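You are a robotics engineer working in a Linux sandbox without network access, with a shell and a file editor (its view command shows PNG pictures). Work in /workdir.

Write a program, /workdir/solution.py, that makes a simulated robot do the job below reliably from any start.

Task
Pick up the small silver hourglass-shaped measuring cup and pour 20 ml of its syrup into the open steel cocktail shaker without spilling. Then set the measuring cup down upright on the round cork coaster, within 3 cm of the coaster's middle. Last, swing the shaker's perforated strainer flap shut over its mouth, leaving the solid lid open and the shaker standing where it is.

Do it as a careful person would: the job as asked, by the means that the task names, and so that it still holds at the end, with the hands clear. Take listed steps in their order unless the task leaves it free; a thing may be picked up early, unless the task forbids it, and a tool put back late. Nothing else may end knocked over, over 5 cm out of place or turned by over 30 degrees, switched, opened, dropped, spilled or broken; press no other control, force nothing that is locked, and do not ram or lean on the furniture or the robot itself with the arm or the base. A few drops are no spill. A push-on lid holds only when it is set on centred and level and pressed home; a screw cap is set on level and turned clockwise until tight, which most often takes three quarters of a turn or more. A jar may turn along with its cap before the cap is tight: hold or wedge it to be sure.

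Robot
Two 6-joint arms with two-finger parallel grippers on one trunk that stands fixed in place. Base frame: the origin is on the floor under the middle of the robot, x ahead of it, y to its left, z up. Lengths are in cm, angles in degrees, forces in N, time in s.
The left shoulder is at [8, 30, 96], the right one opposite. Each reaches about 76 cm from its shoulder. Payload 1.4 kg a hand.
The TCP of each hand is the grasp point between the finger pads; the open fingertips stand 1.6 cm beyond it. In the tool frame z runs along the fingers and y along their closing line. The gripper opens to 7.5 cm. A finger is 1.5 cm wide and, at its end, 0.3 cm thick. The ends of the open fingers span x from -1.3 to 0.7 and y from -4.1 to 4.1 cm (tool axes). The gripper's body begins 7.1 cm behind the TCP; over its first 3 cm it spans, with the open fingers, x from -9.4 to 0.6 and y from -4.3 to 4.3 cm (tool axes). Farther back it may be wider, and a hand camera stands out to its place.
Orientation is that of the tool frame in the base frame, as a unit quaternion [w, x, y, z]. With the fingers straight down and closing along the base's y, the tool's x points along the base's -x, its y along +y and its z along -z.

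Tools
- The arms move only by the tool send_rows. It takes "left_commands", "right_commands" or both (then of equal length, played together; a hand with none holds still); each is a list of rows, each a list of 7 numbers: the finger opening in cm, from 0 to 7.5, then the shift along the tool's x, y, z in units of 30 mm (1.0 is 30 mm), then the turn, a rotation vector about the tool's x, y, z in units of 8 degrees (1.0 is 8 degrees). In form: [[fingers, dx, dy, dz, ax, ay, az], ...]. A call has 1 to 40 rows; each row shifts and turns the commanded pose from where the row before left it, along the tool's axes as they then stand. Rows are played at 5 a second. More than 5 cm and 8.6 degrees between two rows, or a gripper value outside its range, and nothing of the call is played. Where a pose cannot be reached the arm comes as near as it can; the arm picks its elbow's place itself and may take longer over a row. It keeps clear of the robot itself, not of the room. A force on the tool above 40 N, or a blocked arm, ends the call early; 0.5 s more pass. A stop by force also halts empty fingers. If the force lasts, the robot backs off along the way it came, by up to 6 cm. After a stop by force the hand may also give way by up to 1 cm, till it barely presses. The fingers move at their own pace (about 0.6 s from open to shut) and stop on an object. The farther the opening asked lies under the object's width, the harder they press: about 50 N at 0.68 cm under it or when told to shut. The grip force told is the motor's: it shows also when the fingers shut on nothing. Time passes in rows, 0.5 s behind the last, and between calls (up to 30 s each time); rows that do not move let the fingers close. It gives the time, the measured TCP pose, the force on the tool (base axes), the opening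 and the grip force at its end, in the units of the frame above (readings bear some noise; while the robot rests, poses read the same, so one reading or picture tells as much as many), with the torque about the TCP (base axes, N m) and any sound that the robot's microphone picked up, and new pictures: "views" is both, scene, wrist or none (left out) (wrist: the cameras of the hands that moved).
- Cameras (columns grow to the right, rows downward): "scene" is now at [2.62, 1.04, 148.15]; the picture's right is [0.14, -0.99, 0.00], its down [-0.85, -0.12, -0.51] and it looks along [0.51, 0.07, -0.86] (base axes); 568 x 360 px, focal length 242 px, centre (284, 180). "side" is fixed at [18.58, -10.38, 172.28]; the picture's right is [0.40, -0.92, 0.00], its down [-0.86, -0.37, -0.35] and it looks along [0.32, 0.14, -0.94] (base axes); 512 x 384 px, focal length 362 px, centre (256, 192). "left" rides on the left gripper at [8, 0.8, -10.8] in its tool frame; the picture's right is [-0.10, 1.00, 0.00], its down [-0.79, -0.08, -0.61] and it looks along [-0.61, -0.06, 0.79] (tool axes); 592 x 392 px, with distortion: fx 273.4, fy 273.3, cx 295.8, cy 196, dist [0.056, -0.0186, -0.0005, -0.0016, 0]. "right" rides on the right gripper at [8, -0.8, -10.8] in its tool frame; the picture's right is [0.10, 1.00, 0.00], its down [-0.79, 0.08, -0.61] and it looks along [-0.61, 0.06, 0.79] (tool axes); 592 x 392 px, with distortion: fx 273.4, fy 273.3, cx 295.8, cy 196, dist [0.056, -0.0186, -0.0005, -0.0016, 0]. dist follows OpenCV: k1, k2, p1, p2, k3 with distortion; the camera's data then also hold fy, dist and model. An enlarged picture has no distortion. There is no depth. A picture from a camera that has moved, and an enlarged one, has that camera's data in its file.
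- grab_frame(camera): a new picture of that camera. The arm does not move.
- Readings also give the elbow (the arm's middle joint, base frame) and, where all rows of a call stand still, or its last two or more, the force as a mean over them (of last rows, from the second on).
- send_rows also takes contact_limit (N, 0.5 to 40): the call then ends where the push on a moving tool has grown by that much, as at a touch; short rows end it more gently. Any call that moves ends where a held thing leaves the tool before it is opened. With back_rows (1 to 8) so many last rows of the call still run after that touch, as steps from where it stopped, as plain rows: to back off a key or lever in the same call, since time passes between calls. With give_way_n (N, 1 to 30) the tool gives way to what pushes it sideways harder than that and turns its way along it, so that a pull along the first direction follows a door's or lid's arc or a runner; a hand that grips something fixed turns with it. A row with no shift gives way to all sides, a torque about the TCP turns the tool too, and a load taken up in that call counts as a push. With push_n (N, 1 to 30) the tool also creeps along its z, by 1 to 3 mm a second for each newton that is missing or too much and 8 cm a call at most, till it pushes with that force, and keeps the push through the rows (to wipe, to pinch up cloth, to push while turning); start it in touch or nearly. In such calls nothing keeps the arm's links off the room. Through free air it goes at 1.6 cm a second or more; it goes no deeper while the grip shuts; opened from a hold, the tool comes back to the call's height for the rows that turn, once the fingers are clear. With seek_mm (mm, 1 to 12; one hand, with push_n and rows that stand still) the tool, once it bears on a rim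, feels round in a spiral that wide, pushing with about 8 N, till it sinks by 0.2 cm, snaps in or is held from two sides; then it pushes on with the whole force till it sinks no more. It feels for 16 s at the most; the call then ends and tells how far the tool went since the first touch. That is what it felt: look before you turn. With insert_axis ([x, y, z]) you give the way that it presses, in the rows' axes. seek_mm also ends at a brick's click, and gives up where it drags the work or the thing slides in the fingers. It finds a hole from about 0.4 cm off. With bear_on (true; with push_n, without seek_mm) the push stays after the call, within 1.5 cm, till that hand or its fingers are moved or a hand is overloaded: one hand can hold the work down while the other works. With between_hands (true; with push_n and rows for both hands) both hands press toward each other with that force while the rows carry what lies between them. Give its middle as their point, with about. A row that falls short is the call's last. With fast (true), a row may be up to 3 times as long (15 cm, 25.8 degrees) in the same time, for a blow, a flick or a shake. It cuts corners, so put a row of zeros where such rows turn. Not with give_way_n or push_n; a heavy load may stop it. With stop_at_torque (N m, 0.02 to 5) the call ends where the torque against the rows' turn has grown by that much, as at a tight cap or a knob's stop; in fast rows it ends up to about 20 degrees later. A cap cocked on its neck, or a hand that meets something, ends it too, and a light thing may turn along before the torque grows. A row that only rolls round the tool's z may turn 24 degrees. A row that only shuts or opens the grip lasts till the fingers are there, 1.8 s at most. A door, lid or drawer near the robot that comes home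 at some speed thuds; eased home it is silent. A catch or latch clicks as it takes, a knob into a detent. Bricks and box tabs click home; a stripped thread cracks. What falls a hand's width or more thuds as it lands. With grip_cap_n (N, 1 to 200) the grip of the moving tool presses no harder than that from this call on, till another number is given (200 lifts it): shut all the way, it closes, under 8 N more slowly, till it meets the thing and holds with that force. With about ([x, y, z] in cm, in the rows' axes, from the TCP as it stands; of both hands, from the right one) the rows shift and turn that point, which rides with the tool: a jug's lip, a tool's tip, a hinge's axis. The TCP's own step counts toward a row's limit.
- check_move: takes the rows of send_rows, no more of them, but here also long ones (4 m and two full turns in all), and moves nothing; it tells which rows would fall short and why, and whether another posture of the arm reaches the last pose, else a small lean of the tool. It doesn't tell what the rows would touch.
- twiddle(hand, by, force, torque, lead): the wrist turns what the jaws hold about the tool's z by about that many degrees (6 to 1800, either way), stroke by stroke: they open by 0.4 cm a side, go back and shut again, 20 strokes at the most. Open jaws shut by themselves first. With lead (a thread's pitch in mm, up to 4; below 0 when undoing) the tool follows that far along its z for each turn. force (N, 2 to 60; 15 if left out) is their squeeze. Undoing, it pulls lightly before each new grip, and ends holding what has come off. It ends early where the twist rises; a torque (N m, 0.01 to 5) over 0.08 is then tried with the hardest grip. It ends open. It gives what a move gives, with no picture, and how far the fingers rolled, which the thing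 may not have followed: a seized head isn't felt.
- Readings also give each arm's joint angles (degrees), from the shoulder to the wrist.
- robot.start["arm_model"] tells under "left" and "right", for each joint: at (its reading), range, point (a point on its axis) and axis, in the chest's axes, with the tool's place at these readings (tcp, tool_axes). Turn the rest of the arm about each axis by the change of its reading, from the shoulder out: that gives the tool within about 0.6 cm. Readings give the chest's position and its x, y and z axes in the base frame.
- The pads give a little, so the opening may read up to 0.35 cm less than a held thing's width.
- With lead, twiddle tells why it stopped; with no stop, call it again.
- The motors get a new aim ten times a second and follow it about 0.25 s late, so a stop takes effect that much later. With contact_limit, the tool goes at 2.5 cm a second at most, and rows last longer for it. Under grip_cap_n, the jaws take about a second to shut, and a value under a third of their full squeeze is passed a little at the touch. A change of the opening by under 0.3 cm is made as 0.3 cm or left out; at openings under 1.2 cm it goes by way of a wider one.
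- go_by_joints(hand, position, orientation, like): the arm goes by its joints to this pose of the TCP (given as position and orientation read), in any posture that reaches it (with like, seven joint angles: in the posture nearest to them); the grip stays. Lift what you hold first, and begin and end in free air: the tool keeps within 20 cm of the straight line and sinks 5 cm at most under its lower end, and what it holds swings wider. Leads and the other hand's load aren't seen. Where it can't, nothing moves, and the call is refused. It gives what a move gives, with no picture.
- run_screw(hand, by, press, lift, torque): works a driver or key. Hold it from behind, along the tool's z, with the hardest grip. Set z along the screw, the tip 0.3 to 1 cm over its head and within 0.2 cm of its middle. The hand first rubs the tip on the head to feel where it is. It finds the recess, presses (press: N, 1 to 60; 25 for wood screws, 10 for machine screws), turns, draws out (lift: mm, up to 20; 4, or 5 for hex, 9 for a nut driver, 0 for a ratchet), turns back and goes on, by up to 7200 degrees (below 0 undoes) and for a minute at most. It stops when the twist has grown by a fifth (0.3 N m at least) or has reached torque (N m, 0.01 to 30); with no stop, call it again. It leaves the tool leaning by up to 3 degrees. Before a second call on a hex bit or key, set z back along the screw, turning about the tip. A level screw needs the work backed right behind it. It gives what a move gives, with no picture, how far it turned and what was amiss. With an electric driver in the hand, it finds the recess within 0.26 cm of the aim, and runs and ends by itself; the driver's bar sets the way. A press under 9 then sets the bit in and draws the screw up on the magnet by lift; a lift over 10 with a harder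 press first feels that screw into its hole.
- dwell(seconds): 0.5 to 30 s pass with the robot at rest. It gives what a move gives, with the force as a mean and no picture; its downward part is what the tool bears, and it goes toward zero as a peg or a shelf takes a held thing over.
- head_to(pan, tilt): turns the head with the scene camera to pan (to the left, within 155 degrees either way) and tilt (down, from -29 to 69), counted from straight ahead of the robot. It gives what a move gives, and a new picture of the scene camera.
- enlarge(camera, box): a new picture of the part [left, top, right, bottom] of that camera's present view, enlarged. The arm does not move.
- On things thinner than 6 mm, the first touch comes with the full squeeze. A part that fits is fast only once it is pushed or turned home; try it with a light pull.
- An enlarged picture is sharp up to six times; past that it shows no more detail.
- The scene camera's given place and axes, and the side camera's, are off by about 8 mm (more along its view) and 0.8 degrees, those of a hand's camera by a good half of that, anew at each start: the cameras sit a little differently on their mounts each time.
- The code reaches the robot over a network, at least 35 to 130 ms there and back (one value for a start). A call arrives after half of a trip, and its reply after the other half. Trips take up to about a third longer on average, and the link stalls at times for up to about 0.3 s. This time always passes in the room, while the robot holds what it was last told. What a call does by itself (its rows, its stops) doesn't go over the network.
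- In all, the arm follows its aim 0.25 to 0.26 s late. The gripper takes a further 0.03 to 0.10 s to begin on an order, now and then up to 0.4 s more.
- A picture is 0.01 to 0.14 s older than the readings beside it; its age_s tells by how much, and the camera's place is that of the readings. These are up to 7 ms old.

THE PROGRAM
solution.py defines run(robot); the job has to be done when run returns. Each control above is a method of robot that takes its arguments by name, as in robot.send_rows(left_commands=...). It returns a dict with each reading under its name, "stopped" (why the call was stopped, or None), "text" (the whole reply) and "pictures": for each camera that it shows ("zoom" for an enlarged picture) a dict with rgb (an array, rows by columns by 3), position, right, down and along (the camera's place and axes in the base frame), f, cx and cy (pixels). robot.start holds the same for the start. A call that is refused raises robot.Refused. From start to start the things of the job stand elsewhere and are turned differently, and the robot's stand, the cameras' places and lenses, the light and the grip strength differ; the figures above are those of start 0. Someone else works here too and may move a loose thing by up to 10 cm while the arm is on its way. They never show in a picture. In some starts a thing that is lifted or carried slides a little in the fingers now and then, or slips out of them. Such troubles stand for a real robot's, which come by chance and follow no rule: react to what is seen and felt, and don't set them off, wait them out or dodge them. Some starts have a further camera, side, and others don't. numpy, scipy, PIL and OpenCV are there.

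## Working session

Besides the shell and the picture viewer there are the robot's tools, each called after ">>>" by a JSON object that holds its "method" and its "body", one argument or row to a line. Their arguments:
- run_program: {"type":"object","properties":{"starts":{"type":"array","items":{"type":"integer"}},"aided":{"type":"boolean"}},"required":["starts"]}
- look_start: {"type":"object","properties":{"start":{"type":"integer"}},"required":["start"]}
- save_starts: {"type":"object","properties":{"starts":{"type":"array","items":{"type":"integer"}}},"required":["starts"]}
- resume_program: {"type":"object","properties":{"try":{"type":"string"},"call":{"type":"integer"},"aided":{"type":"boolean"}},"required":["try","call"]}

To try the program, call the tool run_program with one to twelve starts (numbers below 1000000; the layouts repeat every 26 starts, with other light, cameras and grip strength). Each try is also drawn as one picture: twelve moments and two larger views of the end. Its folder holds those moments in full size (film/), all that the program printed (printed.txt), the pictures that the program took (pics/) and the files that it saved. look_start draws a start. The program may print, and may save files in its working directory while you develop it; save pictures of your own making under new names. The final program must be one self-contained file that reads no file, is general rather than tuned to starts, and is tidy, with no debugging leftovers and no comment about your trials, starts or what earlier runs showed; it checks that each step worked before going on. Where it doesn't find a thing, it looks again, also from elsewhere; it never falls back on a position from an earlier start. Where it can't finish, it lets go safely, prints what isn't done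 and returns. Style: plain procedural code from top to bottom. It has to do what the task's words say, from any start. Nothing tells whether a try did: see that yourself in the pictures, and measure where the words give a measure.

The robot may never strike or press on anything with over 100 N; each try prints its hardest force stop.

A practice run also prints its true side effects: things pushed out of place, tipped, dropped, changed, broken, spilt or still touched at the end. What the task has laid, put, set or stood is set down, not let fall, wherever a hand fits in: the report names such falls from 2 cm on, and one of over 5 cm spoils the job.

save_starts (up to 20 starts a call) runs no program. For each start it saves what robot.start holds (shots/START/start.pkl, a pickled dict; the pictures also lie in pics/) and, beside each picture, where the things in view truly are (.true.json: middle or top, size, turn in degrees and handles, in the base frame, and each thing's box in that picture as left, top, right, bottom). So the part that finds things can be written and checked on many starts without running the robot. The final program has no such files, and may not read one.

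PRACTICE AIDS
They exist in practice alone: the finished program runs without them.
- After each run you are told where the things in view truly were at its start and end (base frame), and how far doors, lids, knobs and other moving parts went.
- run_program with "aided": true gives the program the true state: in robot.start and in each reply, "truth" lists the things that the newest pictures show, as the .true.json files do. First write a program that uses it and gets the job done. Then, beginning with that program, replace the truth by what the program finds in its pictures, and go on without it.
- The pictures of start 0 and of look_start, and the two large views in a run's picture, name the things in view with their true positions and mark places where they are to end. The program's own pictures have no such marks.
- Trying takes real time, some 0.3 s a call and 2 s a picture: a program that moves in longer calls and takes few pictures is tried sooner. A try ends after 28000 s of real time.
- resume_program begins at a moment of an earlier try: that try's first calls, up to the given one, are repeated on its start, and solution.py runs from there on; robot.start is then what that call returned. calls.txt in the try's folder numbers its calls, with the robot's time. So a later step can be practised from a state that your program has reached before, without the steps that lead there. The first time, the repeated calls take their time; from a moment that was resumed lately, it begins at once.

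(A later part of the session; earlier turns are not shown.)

View /workdir/v/a.png

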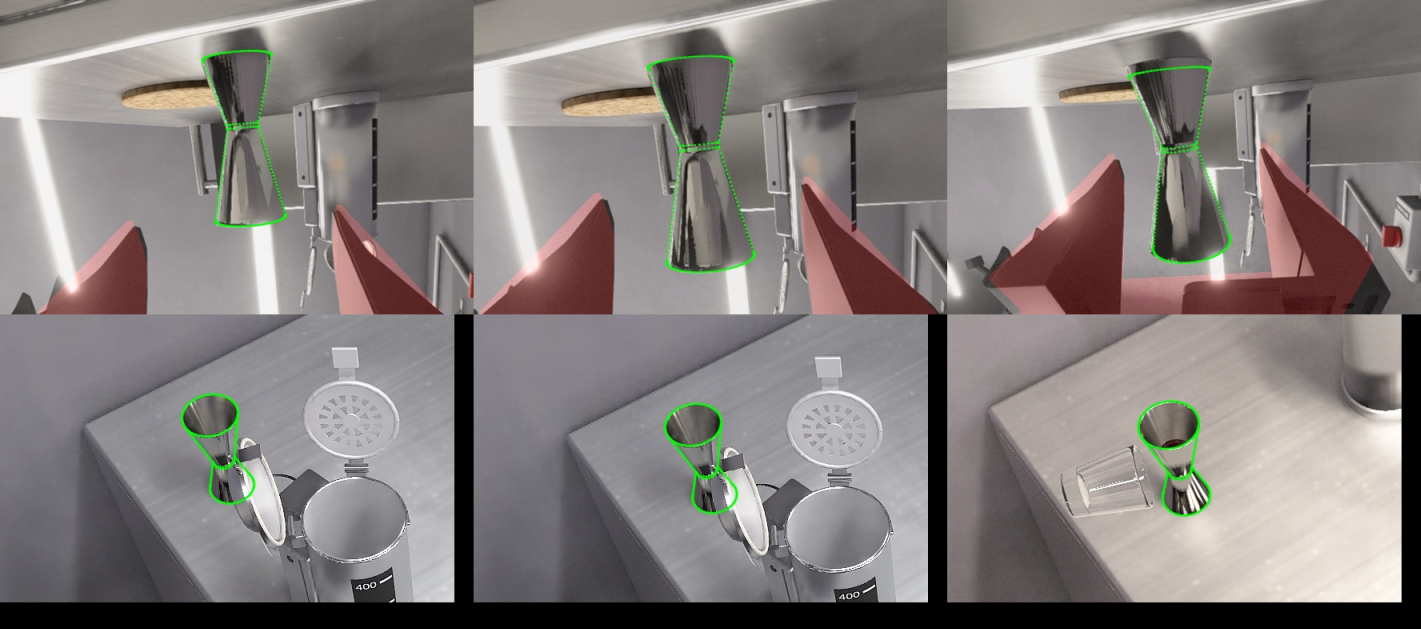

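```bash
cd /workdir; ls; wc -l parts/*.py; cat parts/00_head.py parts/10_geometry.py parts/20_vision.py
```

```text
__pycache__
build.sh
cal_ref.txt
dbg.py
dev.py
e10.py
e11.py
e12.py
e13.py
e9.py
ecommon.py
ed.py
exp_common.py
layouts.py
lib0.py
log.py
lv.py
mont.py
o1.txt
o2.txt
o3.txt
o4.txt
parts
parts_v1
parts_v2
pics
plan_test.py
pt2.py
q1.pkl
q2.pkl
runs
scenes.pkl
shaker.json
shfit.py
shots
sm.py
solution.py
start0
summ.py
t1.py
t10.py
t11.py
t12.py
t13.py
t14.py
t15.py
t16.py
t17.py
t18.py
t19.py
t2.py
t20.py
t21.py
t22.py
t23.py
t24.py
t25.py
t26.py
t27.py
t28.py
t29.py
t3.py
t30-r.py
t30.py
t31.py
t32.py
t33.py
t34.py
t35.py
t36.py
t37.py
t38.py
t39.py
t4.py
t40.py
t41.py
t42.py
t43.py
t44.py
t45.py
t46.py
t47.py
t48.py
t49.py
t5.py
t50.py
t51.py
t52.py
t53.py
t54.py
t6.py
t7.py
t8.py
tab.py
v
vis.py
x1.py
x2.py
x3.py
x4.py
x5.py
   84 parts/00_head.py
   77 parts/10_geometry.py
  316 parts/20_vision.py
  114 parts/30_arm.py
  129 parts/40_model.py
  248 parts/50_survey.py
  233 parts/60_plan.py
  360 parts/70_job.py
 1561 total
"""Pour 20 ml from the measuring cup into the shaker, set the cup on the coaster, shut the strainer flap.

Lengths are in cm and angles in degrees. Poses are pairs (position, axes).
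"""
from functools import partial

import cv2
import numpy as np
from scipy.ndimage import grey_erosion, map_coordinates, minimum_filter
from scipy.spatial.transform import Rotation

FORWARD, LEFT, UP = np.eye(3)
ORIGIN = np.zeros(3), np.eye(3)
SIDE = {"left": 1, "right": -1}
OTHER = {"left": "right", "right": "left"}
DOSE = 20.0

# The measuring cup: outer radius over height.
CUP_Z = [0.0, 3.35, 3.55, 8.8]
CUP_R = [1.86, 0.885, 0.885, 2.17]
CUP_HEIGHT = CUP_Z[-1]
# Two ways to hold it: the TCP in the cup's frame, the fingers' pitch and their opening on it. By the rim it can be taken
# anywhere. Round the waist it can't slide out, but the hand's camera then has to hang past the worktop's edge.
RIM = (0.4, 0.0, 5.9), 30.0, 4.05
WAIST = (0.2, 0.0, 2.5), 20.0, 2.65
GRIP_FORCE = 25
LOST_WIDTH = 1.2
# The hand's way from a standing cup, as (back, up); the yaws that it may have there; the heights at which it may carry.
STAND_OFF = (0, 2.5), (4.5, 3.0), (9.0, 5.0)
YAWS = np.arange(-120, 121, 10)
LIFTS = np.arange(2.2, 28, 5)
CARRY_STEPS = np.array(list(np.ndindex(3, 3, 3, 3))) - 1
CARRY_EFFORT = 0.15 * np.linalg.norm(CARRY_STEPS * [1, 1, 1, 0.5], axis=1)
# The syrup in ml at levels in the cup, and how much of it the cup keeps at tilts.
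LEVELS = [3.7, 4.5, 5.0, 5.5, 6.0, 6.5, 7.0, 7.5, 8.0, 8.5]
VOLUMES = [0.0, 2.3, 4.2, 6.6, 9.5, 12.9, 16.8, 21.4, 26.6, 32.5]
KEPT = [0.0, 1.2, 5.0, 9.7, 16.8]
KEPT_TILTS = [84, 76, 69, 60, 45]
POUR_TILTS = np.array([0.0, 18, 30, 42, 54, 66, 78])

# The shaker. Azimuths count from the strainer's hinge.
SHAKER_RADIUS = 3.4
SHAKER_HEIGHT = 15.8
HINGE_RADIUS = 4.2
HANDLE_AZIMUTH = 50.0
LID_AZIMUTH = 100.0
FLAP_OPEN = 102.0
# A flap's radius, its disc's and its tab's offset from the hinge, the tab's half width and where it begins.
STRAINER_SHAPE = 3.14, -0.24, 0.18, 0.8, 8.0
LID_SHAPE = 3.45, 0.17, 0.45, 1.03, 7.6
# The handle's blocks: outer radius, half width, lower and upper end.
HANDLE_BLOCKS = (6.55, 2.0, -SHAKER_HEIGHT, -6.05), (6.05, 1.65, -6.05, -1.1)
# Where a fingertip may push the strainer: the distance from the hinge, the offset along it, and a cost for the risk of missing.
PUSH_SPOTS = np.array([(4.2, 0, 0), (5.8, 0, 0.02), (4.4, -1.6, 0.03), (4.4, 1.6, 0.03), (7.2, 0, 0.08),
                       (8.3, 0, 0.15), (8.6, -0.35, 0.3), (8.6, 0.35, 0.3)])

COASTER_RADIUS = 5.0
COASTER_HEIGHT = 0.6
TOP_HALF = (27.0, 23.0)
TOP_HEIGHT = 72.0
# For each thing: its origin's height over the top, the height and radius of a ball round it, and the least quality of a fit
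# from afar and from close by.
THINGS = {"shaker": (SHAKER_HEIGHT, -3.0, 14.5, 0.4, 0.27), "cup": (0.0, 4.4, 7.0, 0.5, 0.42),
          "coaster": (COASTER_HEIGHT, 0.0, 7.5, 0.55, 0.5), "glass": (0.0, 3.0, 6.5, 0.5, 0.5)}

# The arms.
UPPER_ARM = 26.4
FOREARM = 25.23
LINK = 7.38
WRIST_TO_TCP = np.array([4.34, 0.0, 16.7])
ARM_RADIUS = 4.5
FINGER_EDGES = [
    (0.84, -3.97, 0.78, 0.82, -4.37, -1.37), (0.85, -4.44, -1.67, 0.86, -6.0, -5.42),
    (0.93, -5.88, -6.37, 0.91, -4.28, -6.35), (0.75, -3.66, 0.27, 0.84, -3.99, -5.72),
    (-1.99, -3.87, 0.23, -5.23, -3.93, -4.24), (0.56, -6.01, -6.41, -1.24, -6.02, -6.4),
    (0.11, -2.99, -7.17, 0.1, -0.29, -7.15), (0.85, 3.95, 0.78, 0.81, 4.38, -1.37),
    (0.83, 4.47, -1.65, 0.8, 6.04, -5.4), (0.81, 0.78, -6.51, 0.81, 4.07, -6.49),
    (0.77, 3.64, 0.27, 0.84, 3.99, -5.72), (-2.19, 3.83, 0.12, -4.31, 3.91, -2.86)]


class Trouble(Exception):
    """A step has not worked."""


# ---------------------------------------------------------------- geometry


def unit(v):
    return v / np.linalg.norm(v, axis=-1, keepdims=True)


def heading(azimuth):
    a = np.radians(azimuth)
    return np.array([np.cos(a), np.sin(a), 0.0])


def azimuth_of(v):
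    return np.degrees(np.arctan2(v[1], v[0]))


def wrap(angle):
    return (angle + 180) % 360 - 180


def turn(vector):
    """Rotation matrix of a rotation vector in degrees."""
    return cv2.Rodrigues(np.radians(np.asarray(vector, float)))[0]


def turn_between(R0, R1):
    """Rotation vector in degrees from R0 to R1, in R0's axes."""
    return Rotation.from_matrix(R0.T @ R1).as_rotvec(degrees=True)


def tool_axes(yaw, pitch, roll=0.0):
    """Tool frame whose fingers point to an azimuth and down by a pitch."""
    return turn(yaw * UP) @ turn([0, 90 + pitch, 0]) @ turn(roll * UP)


def angle_between(a, b):
    return np.degrees(np.arccos(np.clip(unit(a) @ unit(b), -1, 1)))


def leaning_to(axis):
    """Smallest rotation that takes the vertical to this axis."""
    v = np.cross(UP, axis)
    return turn(v / max(np.linalg.norm(v), 1e-9) * angle_between(UP, axis))


def compose(a, b):
    """Poses are pairs (position, axes); b is given in a's frame."""
    return a[0] + a[1] @ b[0], a[1] @ b[1]


def inverse(a):
    return -a[1].T @ a[0], a[1].T


def placed(pose, points):
    return pose[0] + points @ pose[1].T


def shifted(pose, by):
    return pose[0] + by, pose[1]


def between(a, b, step, angle):
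    """Evenly spaced poses after a, up to and including b."""
    w = turn_between(a[1], b[1])
    n = int(max(1, np.ceil(np.linalg.norm(b[0] - a[0]) / step), np.ceil(np.linalg.norm(w) / angle)))
    return [(a[0] + (b[0] - a[0]) * k / n, a[1] @ turn(w * k / n)) for k in range(1, n + 1)]


def grid(*axes):
    return np.stack(np.meshgrid(*axes, indexing="ij"), -1).reshape(-1, len(axes))


def span(half, step):
    return np.arange(-int(half / step), int(half / step) + 1) * step


# ---------------------------------------------------------------- fitting outlines to pictures


def project(pic, X):
    d = np.asarray(X) - pic["position"]
    depth = np.maximum(d @ pic["along"], 1e-3)
    x, y = d @ pic["right"] / depth, d @ pic["down"] / depth
    if "dist" in pic:
        r2 = np.minimum(x * x + y * y, 2.5)
        k = 1 + pic["dist"][0] * r2 + pic["dist"][1] * r2 * r2
        x, y = x * k, y * k
    return np.stack([pic["cx"] + pic["f"] * x, pic["cy"] + pic["f"] * y], -1)


def ray_of(pic, pixel):
    """Lines of sight through pixels of a picture without distortion."""
    xy = (np.asarray(pixel, float) - [pic["cx"], pic["cy"]]) / pic["f"]
    return unit(pic["along"] + xy @ np.array([pic["right"], pic["down"]]))


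def size_of(pic):
    return np.array(pic["rgb"].shape[1::-1])


def in_view(pic, X, border=3):
    u = project(pic, X)
    inside = (u >= border).all(-1) & (u < size_of(pic) - border).all(-1)
    return inside & (sample(pic["mask"], u) == 0) if "mask" in pic else inside


def moved_camera(pic, pose):
    out = dict(pic, position=pose[0] + pose[1] @ pic["position"])
    out.update({k: pose[1] @ pic[k] for k in ("right", "down", "along")})
    return out


def sample(image, u):
    return map_coordinates(image, [u[..., 1], u[..., 0]], order=1, mode="nearest")


def gradient(pic):
    """Brightness gradient in units of the picture's own grain."""
    if "gradient" not in pic:
        g = cv2.GaussianBlur(np.sqrt(pic["rgb"].astype(np.float32).mean(2) + 6), (0, 0), 0.9)
        gx, gy = cv2.Sobel(g, cv2.CV_32F, 1, 0) / 8, cv2.Sobel(g, cv2.CV_32F, 0, 1) / 8
        grain = max(np.median(np.hypot(gx, gy)), 0.02)
        pic["gradient"] = [a * (1 - pic.get("mask", 0)) / grain for a in (gx, gy)]
    return pic["gradient"]


def edge_field(pic, spread):
    """Direction of the edges round each pixel, as a vector at twice their angle."""
    if ("field", spread) not in pic:
        gx, gy = gradient(pic)
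        power = gx * gx + gy * gy + 25
        c, s = (cv2.GaussianBlur(a / power, (0, 0), spread) for a in (gx * gx - gy * gy, 2 * gx * gy))
        field = np.stack([c, s], -1) / (np.hypot(c, s) + 0.6 / spread ** 0.5)[..., None]
        pic["field", spread] = np.pad(field, ((1, 1), (1, 1), (0, 0)))
    return pic["field", spread]


def edge_normals(pic, P, T):
    t = unit(project(pic, P + 0.01 * T) - project(pic, P) + 1e-12)
    return np.stack([-t[:, 1], t[:, 0]], -1)


def agreement(pic, P, T, versions, spread):
    """How well the outline, points P with tangents T, lies on edges in each of some slightly moved versions."""
    n = edge_normals(pic, P, T)
    wanted = np.stack([n[:, 0] ** 2 - n[:, 1] ** 2, 2 * n[:, 0] * n[:, 1]], -1).astype(np.float32)
    u = np.clip(np.rint(project(pic, versions)) + 1, 0, size_of(pic) + 1).astype(int)
    return np.einsum("hpk,pk->h", edge_field(pic, spread)[u[..., 1], u[..., 0]], wanted) / len(P)


def edge_scores(pic, P, T, shifts, spread):
    """How well an outline lies on edges after each of the shifts."""
    parts = np.array_split(shifts, len(shifts) // 2000 + 1)
    return np.concatenate([agreement(pic, P + shifts.mean(0), T, P + part[:, None], spread) for part in parts])


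def best_few(scores, places, apart, count):
    scores, picks = scores.copy(), []
    while len(picks) < count and np.isfinite(scores.max()):
        picks.append(scores.argmax())
        scores[np.linalg.norm(places - places[picks[-1]], axis=1) < apart] = -np.inf
    return picks


def outline_at(pic, outline, pose):
    """The parts of an outline that show in the picture with the thing at this pose."""
    p, R = pose
    P, T = outline((pic["position"] - p) @ R)
    return P @ R.T + p, T @ R.T


def pixel_shares(pic, P):
    """Weights that let points which crowd in the picture count as one."""
    _, cell, count = np.unique(project(pic, P) // 4 @ [1, 1e5], return_inverse=True, return_counts=True)
    return 1 / count[cell]


def refine(pic, outline, pose, slack, reaches=(6, 4, 3, 2, 2)):
    """Pull an outline onto the edges near it. Slack is how far it may turn about x, y and z.

    Gives the pose and the share of the outline that lies on edges.
    """
    gx, gy = gradient(pic)
    stiffness = 1 / np.maximum(np.r_[1.0, 1.0, 1.0, slack], 1e-3) ** 2
    total, quality = np.zeros(6), 0.0
    for reach in reaches:
        P, T = outline_at(pic, outline, pose)
        seen, share = in_view(pic, P), pixel_shares(pic, P)
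        if seen.sum() < 25:
            return pose, 0.0
        P, T = P[seen], T[seen]
        u, n, middle = project(pic, P), edge_normals(pic, P, T), P.mean(0)
        steps = span(reach, 0.25)
        sx, sy = (sample(g, u[:, None] + n[:, None] * steps[:, None]) for g in (gx, gy))
        edge = np.maximum(np.abs(sx * n[:, :1] + sy * n[:, 1:]) - np.abs(sx * n[:, 1:] - sy * n[:, :1]), 0)
        peak = np.pad(edge[:, 1:-1] * ((edge[:, 1:-1] >= edge[:, :-2]) & (edge[:, 1:-1] > edge[:, 2:])), ((0, 0), (1, 1)))
        pick = (peak / (peak + 4) * np.exp(-0.85 * (steps / reach) ** 2)).argmax(1)
        offset, strength = steps[pick], peak[np.arange(len(P)), pick] ** 2
        weight = strength / (strength + 9)
        motions = list(np.eye(3)) + [np.radians(np.cross(a, P - middle)) for a in np.eye(3)]
        J = np.stack([((project(pic, P + 1e-3 * m) - u) * n).sum(1) * 1e3 for m in motions], 1)
        x = np.zeros(6)
        for _ in range(5):
            w = 0.15 * weight / (1 + ((offset - J @ x) / (0.35 * reach)) ** 2) ** 2
            x = np.linalg.solve(J.T @ (J * w[:, None]) + np.diag(stiffness), J.T @ (w * offset) - stiffness * total)
        total += x
        pose = middle + x[:3] + turn(x[3:]) @ (pose[0] - middle), turn(x[3:]) @ pose[1]
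        quality = share[seen] @ (weight * (np.abs(offset - J @ x) < 1.2)) / max(share[seen].sum(), 0.45 * share.sum())
    return pose, quality


def best_fit(fits):
    return max(fits, key=lambda fit: fit[1])


def locate(pic, outline, pose, across, deep, slack, turns=((0, 0, 0),), tries=6):
    """Search for an outline round a pose: across and along the line of sight, and turned in the given ways."""
    guesses, scores, places = [], [], []
    middle = outline_at(pic, outline, pose)[0].mean(0)
    distance = np.linalg.norm(middle - pic["position"])
    pixel, ray = distance / pic["f"], (middle - pic["position"]) / distance
    side = unit(np.cross(pic["down"], ray))
    for k, w in enumerate(turns):
        turned = middle + turn(w) @ (pose[0] - middle), turn(w) @ pose[1]
        P, T = outline_at(pic, outline, turned)
        zoom_per_cm = P.std(0).max() * 1.7 / distance
        G = grid(span(across, 3 * pixel), span(across, 3 * pixel), span(deep, 3.5 * pixel / zoom_per_cm))
        shifts = G @ np.array([side, np.cross(ray, side), ray])
        score = edge_scores(pic, P[::2], T[::2], shifts, 2.5)
        for i in best_few(score, G * [1, 1, zoom_per_cm], 7 * pixel, tries):
            guesses.append(shifted(turned, shifts[i]))
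            scores.append(score[i])
    pose, quality = best_fit(refine(pic, outline, guesses[i], slack) for i in np.argsort(scores)[::-1][:tries])
    return best_fit([(pose, quality), refine(pic, outline, pose, slack, (5, 3, 2, 2))])


# ---------------------------------------------------------------- outlines of the things


def ring(centre, radius, step, a=FORWARD, b=LEFT, start=0, end=360):
    count = max(4, int(np.radians(end - start) * radius / step))
    t = np.radians(start + (end - start) * (np.arange(count)[:, None] + 0.5) / count)
    return centre + radius * (np.cos(t) * a + np.sin(t) * b), np.cos(t) * b - np.sin(t) * a


def line(a, b, step):
    a, b = np.array(a, float), np.array(b, float)
    count = max(2, int(np.linalg.norm(b - a) / step))
    return a + (np.arange(count)[:, None] + 0.5) / count * (b - a), np.tile(unit(b - a), (count, 1))


def polygon(corners, step):
    return [line(corners[i - 1], corners[i], step) for i in range(len(corners))]


def cone_sides(z0, r0, z1, r1, eye, step):
    cosine = (r0 + (r1 - r0) / (z1 - z0) * (eye[2] - z0)) / max(np.hypot(eye[0], eye[1]), 1e-6)
    if abs(cosine) >= 1:
        return []
    sides = [heading(azimuth_of(eye) + s * np.degrees(np.arccos(cosine))) for s in (-1, 1)]
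    return [line(r0 * d + z0 * UP, r1 * d + z1 * UP, step) for d in sides]


def joined(parts):
    return tuple(np.vstack(x) for x in zip(*parts))


def unhidden(parts, eye, solid, depth):
    P, T = joined(parts)
    clear = ~solid(P[:, None] + unit(eye - P)[:, None] * np.arange(0.15, depth, 0.2)[:, None]).any(1)
    return P[clear], T[clear]


def cup_outline(eye):
    """The cup's frame has its origin in the middle of the foot."""
    parts = [ring(z * UP, r, step) for z, r, step in zip(CUP_Z, CUP_R, (0.1, 0.2, 0.2, 0.1))]
    parts += cone_sides(CUP_Z[0], CUP_R[0], CUP_Z[1], CUP_R[1], eye, 0.2)
    parts += cone_sides(CUP_Z[2], CUP_R[2], CUP_Z[3], CUP_R[3], eye, 0.2)
    return unhidden(parts, eye, inside_cup, 9)


def inside_cup(Q):
    return np.hypot(Q[..., 0], Q[..., 1]) < np.interp(Q[..., 2], CUP_Z, CUP_R, left=-1, right=-1) - 0.01


def flap_frame(azimuth, opening):
    """Hinge point, direction to the tab, outer normal and hinge axis of a flap, from the shaker's mouth."""
    out, a = heading(azimuth), np.radians(opening)
    return HINGE_RADIUS * out, np.sin(a) * UP - np.cos(a) * out, np.cos(a) * UP + np.sin(a) * out, heading(azimuth + 90)


def flap_parts(azimuth, opening):
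    """The outlines of a flap's disc and of its tab."""
    radius, lift, tab_lift, tab_half, tab_start = LID_SHAPE if azimuth else STRAINER_SHAPE
    hinge, up, normal, axis = flap_frame(azimuth, opening)
    corners = (tab_start, -1), (tab_start, 1), (9.4, 1), (9.4, -1)
    tab = polygon([hinge + tab_lift * normal + u * up + s * tab_half * axis for u, s in corners], 0.3)
    return [ring(hinge + HINGE_RADIUS * up + lift * normal, radius, 0.3, up, axis), joined(tab)]


def inside_shaker(Q, opening):
    z, radial, lateral = Q[..., 2], Q @ heading(HANDLE_AZIMUTH), np.abs(Q @ heading(HANDLE_AZIMUTH + 90))
    inside = (Q[..., 0] ** 2 + Q[..., 1] ** 2 < 3.3 ** 2) & (z < -0.3)
    for far, half, _, high in HANDLE_BLOCKS:
        inside |= (radial > 3.5) & (radial < far - 0.03) & (lateral < half - 0.03) & (z < high - 0.03)
    for azimuth, angle, (radius, lift, *_) in (0, opening, STRAINER_SHAPE), (LID_AZIMUTH, FLAP_OPEN, LID_SHAPE):
        hinge, up, normal, _ = flap_frame(azimuth, angle)
        d = Q - (hinge + HINGE_RADIUS * up + lift * normal)
        inside |= (np.abs(d @ normal) < 0.11) & (np.einsum("...k,...k->...", d, d) < (radius - 0.3) ** 2)
    return inside


def shaker_outline(eye, opening=FLAP_OPEN):
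    """The shaker's frame has its origin in the middle of the mouth and x toward the strainer's hinge."""
    parts = [ring(0.05 * UP, 3.36, 0.3), ring(-15.1 * UP, 3.3, 0.35), ring(-SHAKER_HEIGHT * UP, 3.3, 0.8)]
    parts += cone_sides(-15, 3.35, -0.3, 3.35, eye, 0.4) + flap_parts(0, opening) + flap_parts(LID_AZIMUTH, FLAP_OPEN)
    parts += [line(3.35 * heading(a) - 13.45 * UP, 3.35 * heading(a) - 2.35 * UP, 0.4) for a in (175.3, 226.6)]
    parts += [ring(z * UP, 3.35, 0.4, start=175.3, end=226.6) for z in (-13.45, -2.35)]
    out, side = heading(HANDLE_AZIMUTH), heading(HANDLE_AZIMUTH + 90)
    for far, half, low, high in HANDLE_BLOCKS:
        corners = np.array([r * out + s * half * side for r, s in ((3.45, -1), (far, -1), (far, 1), (3.45, 1))])
        parts += polygon(corners + high * UP, 0.5) + [line(c + low * UP, c + high * UP, 0.5) for c in corners]
    return unhidden(parts, eye, lambda Q: inside_shaker(Q, opening), 16)


def tin_outline(eye):
    """What shows of the shaker whichever way it is turned."""
    return joined([ring(0.05 * UP, 3.36, 0.4), ring(-SHAKER_HEIGHT * UP, 3.3, 0.4, start=azimuth_of(eye) - 90, end=azimuth_of(eye) + 90)]
                  + cone_sides(-15, 3.35, -0.3, 3.35, eye, 0.6))


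def coaster_outline(eye):
    return ring(0 * UP, COASTER_RADIUS, 0.25)


def glass_outline(eye):
    return joined([ring(6 * UP, 2.45, 0.25), ring(0 * UP, 1.75, 0.6)] + cone_sides(0, 1.75, 6, 2.45, eye, 0.5))


def top_outline(eye):
    """The worktop and the cabinet beside it. The frame is in the top's middle, with x toward the wall."""
    x, y = TOP_HALF
    parts = polygon([(x, y, 0), (-x, y, 0), (-x, -y, 0), (x, -y, 0)], 1.0)
    return joined(parts + [line((-18, -32.6, 14), (26, -32.6, 14), 1.5)])


def finger_outline(hand):
    """The edges of the open fingers that the hand's camera sees, in the tool frame."""
    P, T = joined([line(e[:3], e[3:], 0.15) for e in FINGER_EDGES])
    mirror = [1, SIDE[hand], 1]
    return lambda eye: (P * mirror, T * mirror)


def outline_of(scene, name):
    return {"cup": cup_outline, "coaster": coaster_outline, "glass": glass_outline, "top": top_outline,
            "shaker": lambda eye: shaker_outline(eye, scene["opening"])}[name]


# ---------------------------------------------------------------- reading the syrup's level and the strainer's angle


def peak_of(values, places):
    k = values.argmax()
    weights = np.maximum(values - values[k] / 2, 0) * (np.abs(np.arange(len(values)) - k) < 7)
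    return weights @ places / max(weights.sum(), 1e-9), values[k]


def syrup_level(pic, cup, highest):
    """The height in the cup at which its far inner wall turns dark, and the strength of that edge."""
    eye = placed(inverse(cup), pic["position"])
    z = np.arange(highest, 3.6, -0.02)
    around = np.array([heading(azimuth_of(-eye) + a) for a in span(50, 2)])
    wall = (np.interp(z, CUP_Z, CUP_R) - 0.06)[:, None, None] * around + z[:, None, None] * UP
    shade = sample(np.log(pic["rgb"].mean(2) + 10), project(pic, placed(cup, wall)))
    return peak_of(np.median(shade[:-8] - shade[8:], 1), z[4:-4])


def strainer_angle(pic, shaker):
    """The angle at which the strainer's disc and tab lie best on edges, and how well they do."""
    eye, angles, scores = placed(inverse(shaker), pic["position"]), np.arange(-2, 107, 1.0), []
    shifts = grid(span(0.1, 0.1), span(0.1, 0.1), [0.0])
    for angle in angles:
        score = 0
        for part in flap_parts(0, angle):
            P, T = unhidden([part], eye, lambda Q: inside_shaker(Q, angle), 16)
            if len(P):
                share = len(P) / max(len(P), 0.6 * len(part[0]))
                score = score + share * edge_scores(pic, placed(shaker, P), T @ shaker[1].T, shifts, 1.2) / 2
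        scores.append(np.max(score))
    return max(angles[np.argmax(scores)], 0), max(scores)
```

```bash
cd /workdir; cat parts/30_arm.py parts/40_model.py
```

```text
# ---------------------------------------------------------------- moving


def read_pose(reply, hand):
    w, x, y, z = reply[hand + "_orientation"]
    return np.array(reply[hand + "_position"], float), Rotation.from_quat([x, y, z, w]).as_matrix()


def new_arm(robot, hand):
    """What is known of an arm. Its camera's true seat is taken from where the fingers show."""
    pose = read_pose(robot.start, hand)
    view = moved_camera(robot.start["pictures"][hand], inverse(pose))
    seat, quality = locate(dict(view), finger_outline(hand), ORIGIN, 1.6, 3.0, [0.3] * 3)
    return {"hand": hand, "aim": pose, "read": pose, "pose": pose, "lead": ORIGIN, "joint_errors": np.zeros(6),
            "opening": 7.5, "width": 7.5, "cup": None, "way_back": [],
            "view": view, "seat": inverse(seat) if quality > 0.45 else ORIGIN}


def joint_motions(hand, pose):
    """How the tool shifts and turns at a pose, for one degree of each joint."""
    wrist, knuckle, *_, elbow = posture(hand, pose[0][None], pose[1][None])[1][0]
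    out, z = unit((wrist - shoulder_of(hand)) * [1, 1, 0]), pose[1][:, 2]
    left = np.cross(UP, out)
    axes = np.array([UP, left, left, left, unit(np.cross(left, z)), z])
    points = np.array([shoulder_of(hand), shoulder_of(hand) + 2 * out, elbow, knuckle, wrist, wrist])
    return np.vstack([np.radians(np.cross(axes, pose[0] - points)).T, axes.T])


def true_pose(arm, reading):
    error = joint_motions(arm["hand"], reading) @ arm["joint_errors"]
    return reading[0] + error[:3], turn(error[3:]) @ reading[1]


def reading_for(arm, pose):
    """What the arm reads when its tool is truly at a pose."""
    reading = pose
    for _ in range(3):
        error = joint_motions(arm["hand"], reading) @ arm["joint_errors"]
        reading = pose[0] - error[:3], turn(-error[3:]) @ pose[1]
    return reading


def rows_along(start, poses, opening):
    rows = []
    for pose in poses:
        shift, twist = (pose[0] - start[0]) @ start[1], turn_between(start[1], pose[1])
        rows.append([float(v) for v in (opening, *(shift / 3), *(twist / 8))])
        start = pose
    return rows


def play(robot, arm, poses, **options):
    """Go through poses, one a row, and check that the arm got there."""
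    hand = arm["hand"]
    for first in range(0, len(poses), 40):
        aim = poses[first:first + 40][-1]
        readings = [reading_for(arm, pose) for pose in poses[first:first + 40]]
        rows = rows_along(reading_for(arm, arm["aim"]), readings, arm["opening"])
        reply = robot.send_rows(**{hand + "_commands": rows}, **options)
        arm.update(aim=aim, read=read_pose(reply, hand), width=reply[hand + "_gripper_width"])
        arm["pose"] = true_pose(arm, arm["read"])
        LOG("rows", hand, len(rows), reply, arm)
        if reply["stopped"] or "out of reach" in reply["text"]:
            arm["aim"], arm["lead"] = arm["pose"], ORIGIN
        if reply["stopped"] or np.linalg.norm(arm["pose"][0] - aim[0]) > 4.5 or np.linalg.norm(turn_between(arm["pose"][1], aim[1])) > 9:
            raise Trouble(f"the {hand} arm didn't get through: {reply['stopped'] or 'it fell short'}")


def move(robot, arm, waypoints, step=2.0, angle=6.0, rest=1):
    """Go on straight lines through waypoints, with a gentle start and stop. The aim leads as last trimmed."""
    poses = [arm["aim"]]
    for p, R in waypoints:
        poses += between(poses[-1], (p + arm["lead"][0], arm["lead"][1] @ R), step / 4, angle / 4)
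    marks, last = [0], len(poses) - 1
    while marks[-1] < last:
        marks.append(marks[-1] + min(4, len(marks), (last - marks[-1] + 2) // 2, last - marks[-1]))
    play(robot, arm, [poses[k] for k in marks[1:]] + poses[-1:] * rest)


def trim(robot, arm, goal, within=0.25, angle=1.0):
    """Let the aim lead by as much as the soft joints leave the hand short of its goal."""
    for _ in range(4):
        miss, twist = goal[0] - arm["pose"][0], goal[1] @ turn_between(arm["pose"][1], goal[1])
        if np.linalg.norm(miss) < within and np.linalg.norm(twist) < angle:
            return
        lead = arm["lead"][0] + 0.8 * miss, turn_between(np.eye(3), arm["lead"][1]) + 0.8 * twist
        arm["lead"] = np.clip(lead[0], -1.8, 1.8), turn(np.clip(lead[1], -3, 3))
        move(robot, arm, [goal])


def go_to(robot, arm, goal, step=1.2, **exactness):
    move(robot, arm, [goal], step)
    trim(robot, arm, goal, **exactness)


def press_down(robot, arm, height):
    """Sink in small steps till the hand stays behind its aim; that should be with the TCP near this height."""
    heights = [arm["pose"][0][2]]
    while heights[-1] > height - 2.0:
        play(robot, arm, [shifted(arm["aim"], -0.3 * UP)] * 2)
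        heights.append(arm["pose"][0][2])
        lag = heights[-1] - arm["aim"][0][2]
        if len(heights) > 3 and heights[-4] - heights[-1] < 0.3 and lag > (0.55 if heights[-1] < height + 0.7 else 1.5):
            LOG("pressed", np.array(heights) - height)
            return play(robot, arm, [shifted(arm["aim"], 0.7 * lag * UP)] * 2)
    raise Trouble("the hand found nothing to bear on")


def set_fingers(robot, arm, opening, rows=4, **options):
    if opening != arm["opening"]:
        arm["opening"] = opening
        play(robot, arm, [arm["aim"]] * rows, **options)


# ---------------------------------------------------------------- reach and clearance


def shoulder_of(hand):
    return np.array([6.0, 30.0 * SIDE[hand], 96.0])


def posture(hand, p, R):
    """For tool poses: the room left to the joints' limits (degrees) and points along the arm."""
    wrist = p - R @ WRIST_TO_TCP
    out = unit((wrist - shoulder_of(hand)) * [1, 1, 0])
    left = np.cross(UP, out)
    z = R[:, :, 2]
    link = np.arctan2((z * out).sum(1), z[:, 2]) % (2 * np.pi)
    swing = np.degrees(np.arcsin(np.clip((z * left).sum(1), -1, 1)))
    roll = np.degrees(np.arctan2((R[:, :, 0] * left).sum(1), (R[:, :, 1] * left).sum(1)))
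    knuckle = wrist - LINK * (np.sin(link)[:, None] * out + np.cos(link)[:, None] * UP)
    shoulder = shoulder_of(hand) + 2 * out
    far, high = ((knuckle - shoulder) * out).sum(1), (knuckle - shoulder)[:, 2]
    length = np.hypot(far, high)
    bend = np.arccos(np.clip((length ** 2 - UPPER_ARM ** 2 - FOREARM ** 2) / (2 * UPPER_ARM * FOREARM), -1, 1))
    lean = np.arctan2(far, high) - np.arctan2(FOREARM * np.sin(bend), UPPER_ARM + FOREARM * np.cos(bend))
    elbow = shoulder + UPPER_ARM * (np.sin(lean)[:, None] * out + np.cos(lean)[:, None] * UP)
    spare = np.min([7 * (UPPER_ARM + FOREARM - 0.3 - length), 150 - np.degrees(bend),
                    86 - np.abs(np.degrees(link - lean - bend)), 80 - np.abs(swing), 114 - np.abs(roll)], 0)
    joints = [wrist, knuckle] + [knuckle + (elbow - knuckle) * t for t in (0.25, 0.5, 0.75, 1.0)]
    return spare, np.stack(joints, 1)


def finger_points(width, step=1.5):
    """Points along the edges of both fingers, in the tool frame."""
    z = np.arange(1.5, -6.1, -step)
    thick = np.interp(z, [-6.0, -1.4, 1.5], [2.3, 0.62, 0.3])
    back = np.interp(z, [-6.0, -4.2, 0.2, 1.5], [-9.0, -5.2, -2.0, -1.3])
    edges = (0.8 + 0 * z, thick), ((back + 0.8) / 2, 0.8 * thick), (back, 0.2 + 0.25 * thick)
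    return np.vstack([np.stack([x, s * (width / 2 + y), z], 1) for s in (-1, 1) for x, y in edges])


def body_points():
    """Points on the hull of the gripper's body and its camera, in the tool frame."""
    body = grid([-9.4, -6.1, -2.7], [-4.3, -1.5, 1.5, 4.3], [-7.1, -10.1])
    underside = grid([0.8], np.linspace(-4.3, 4.3, 6), [-6.4, -8.3, -10.1])
    motor = grid([-7.0, -1.7], [-2.3, 2.3], [-13.0])
    stalk = [(x, 0, -12.3) for x in (1.0, 3.5, 6.0)]
    camera = grid([8.0, 10.6], [-2.0, 2.0], [-11.0, -13.8])
    return np.vstack([body, underside, motor, stalk, camera])


def cup_points(pose, heights=(0, 6.0, CUP_HEIGHT)):
    """Points on the hull of the measuring cup."""
    return placed(pose, np.vstack([ring(z * UP, np.interp(z, CUP_Z, CUP_R), 1.3)[0] for z in heights]))


def hand_points(width, cup=None):
    """The hull of a hand and of the cup that it may hold."""
    return np.vstack([finger_points(width), body_points()] + ([] if cup is None else [cup_points(cup)]))


def outside_both(a, b):
    """Distance from a solid, given the distances along two of its independent directions."""
    return np.hypot(np.maximum(a, 0), np.maximum(b, 0)) + np.minimum(np.maximum(a, b), 0)


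def outside_column(P, foot, radius, height):
    x, y, z = np.moveaxis(P - foot, -1, 0)
    return outside_both(np.hypot(x, y) - radius, np.abs(z - height / 2) - height / 2)


def outside_flap(Q, azimuth, opening, radius, dome):
    hinge, up, normal, axis = flap_frame(azimuth, opening)
    u, s, w = ((Q - hinge) @ direction for direction in (up, axis, normal))
    off_centre = np.hypot(u - HINGE_RADIUS, s)
    disc = outside_both(off_centre - radius, np.maximum(-0.3 - w, w - 0.3 - dome * np.maximum(1 - off_centre ** 2 / radius ** 2, 0)))
    tab = outside_both(outside_both(np.abs(u - 8.2) - 1.2, np.abs(s) - 1.0), np.abs(w - 0.3) - 0.2)
    return np.minimum(disc, tab)


def outside_things(P, scene, ignore):
    """Distance of points from the furniture, the wall and its switch, the robot's deck and the things.

    With the top ignored, only what reaches below it has to keep away from its edges.
    """
    u, v, z = np.moveaxis(placed(inverse(scene["top"]), P), -1, 0)
    Q, foot = placed(inverse(scene["shaker"]), P), -SHAKER_HEIGHT * UP
    off_edge = outside_both(np.abs(u) - TOP_HALF[0], np.abs(v) - TOP_HALF[1])
    gaps = [np.where(z < 0.3, off_edge, 99) if "top" in ignore else outside_both(off_edge, z), outside_both(off_edge - 4, z + 6),
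            27 - u, np.maximum(v + 22.5, 19 - u), np.maximum(v + 31, np.maximum(-27 - u, z - 15.5)),
            np.maximum(P[..., 0] - 16, P[..., 2] - 89), outside_flap(Q, LID_AZIMUTH, FLAP_OPEN, 3.5, 1.2)]
    if "tin" not in ignore:
        gaps.append(outside_column(Q, foot, SHAKER_RADIUS, SHAKER_HEIGHT))
        gaps.append(outside_column(Q, foot + 5 * heading(HANDLE_AZIMUTH), 2.1, SHAKER_HEIGHT - 0.8))
    if "strainer" not in ignore:
        gaps.append(outside_flap(Q, 0, scene["opening"], 3.2, 0))
    if "glass" in scene:
        gaps.append(outside_column(P, scene["glass"][0], 2.7, 6))
    if "cup" in scene and "cup" not in ignore:
        gaps.append(outside_column(P, scene["cup"][0], CUP_R[-1], CUP_HEIGHT))
    return np.min(gaps, 0)


def merit(hand, poses, scene, points, gaps, ignore=()):
    """For each tool pose: below 0 if it is out of reach or too close to something, up to 1 if it is comfortable.

    Gaps are the least and the wanted clearance. Poses like those at which the hand has had trouble count for less.
    """
    p, R = (np.array(x) for x in zip(*poses))
    spare, joints = posture(hand, p, R)
    rating = np.minimum(spare / 15, 1)
    near = np.flatnonzero(rating > -0.3)
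    for part in np.array_split(near, len(near) // 500 + 1):
        P = p[part, None] + points @ R[part].transpose(0, 2, 1)
        other_hand = outside_column(P, parked(OTHER[hand])[0] - 2 * UP, 10, 32)
        gap = np.minimum(np.minimum(outside_things(P, scene, ignore), other_hand).min(1),
                         outside_things(joints[part], scene, ignore).min(1) - ARM_RADIUS)
        rating[part] = np.minimum(rating[part], (gap - gaps[0]) / (gaps[1] - gaps[0]))
    for where, (place, axes) in scene["mishaps"]:
        rating[(where == hand) & (rating > 0) & (np.linalg.norm(p - place, axis=1) < 8) & (R[:, :, 2] @ axes[:, 2] > 0.96)] /= 2
    return np.where(spare / 15 > -0.3, rating, rating - 5)


def cost_of(rating):
    return np.exp(-5 * np.maximum(rating, -3))


def parked(hand):
    """Out of the head's view, with the hand's camera toward the worktop."""
    return np.array([30.0, 35.0 * SIDE[hand], 96.0]), tool_axes(-40 * SIDE[hand], 55)
```

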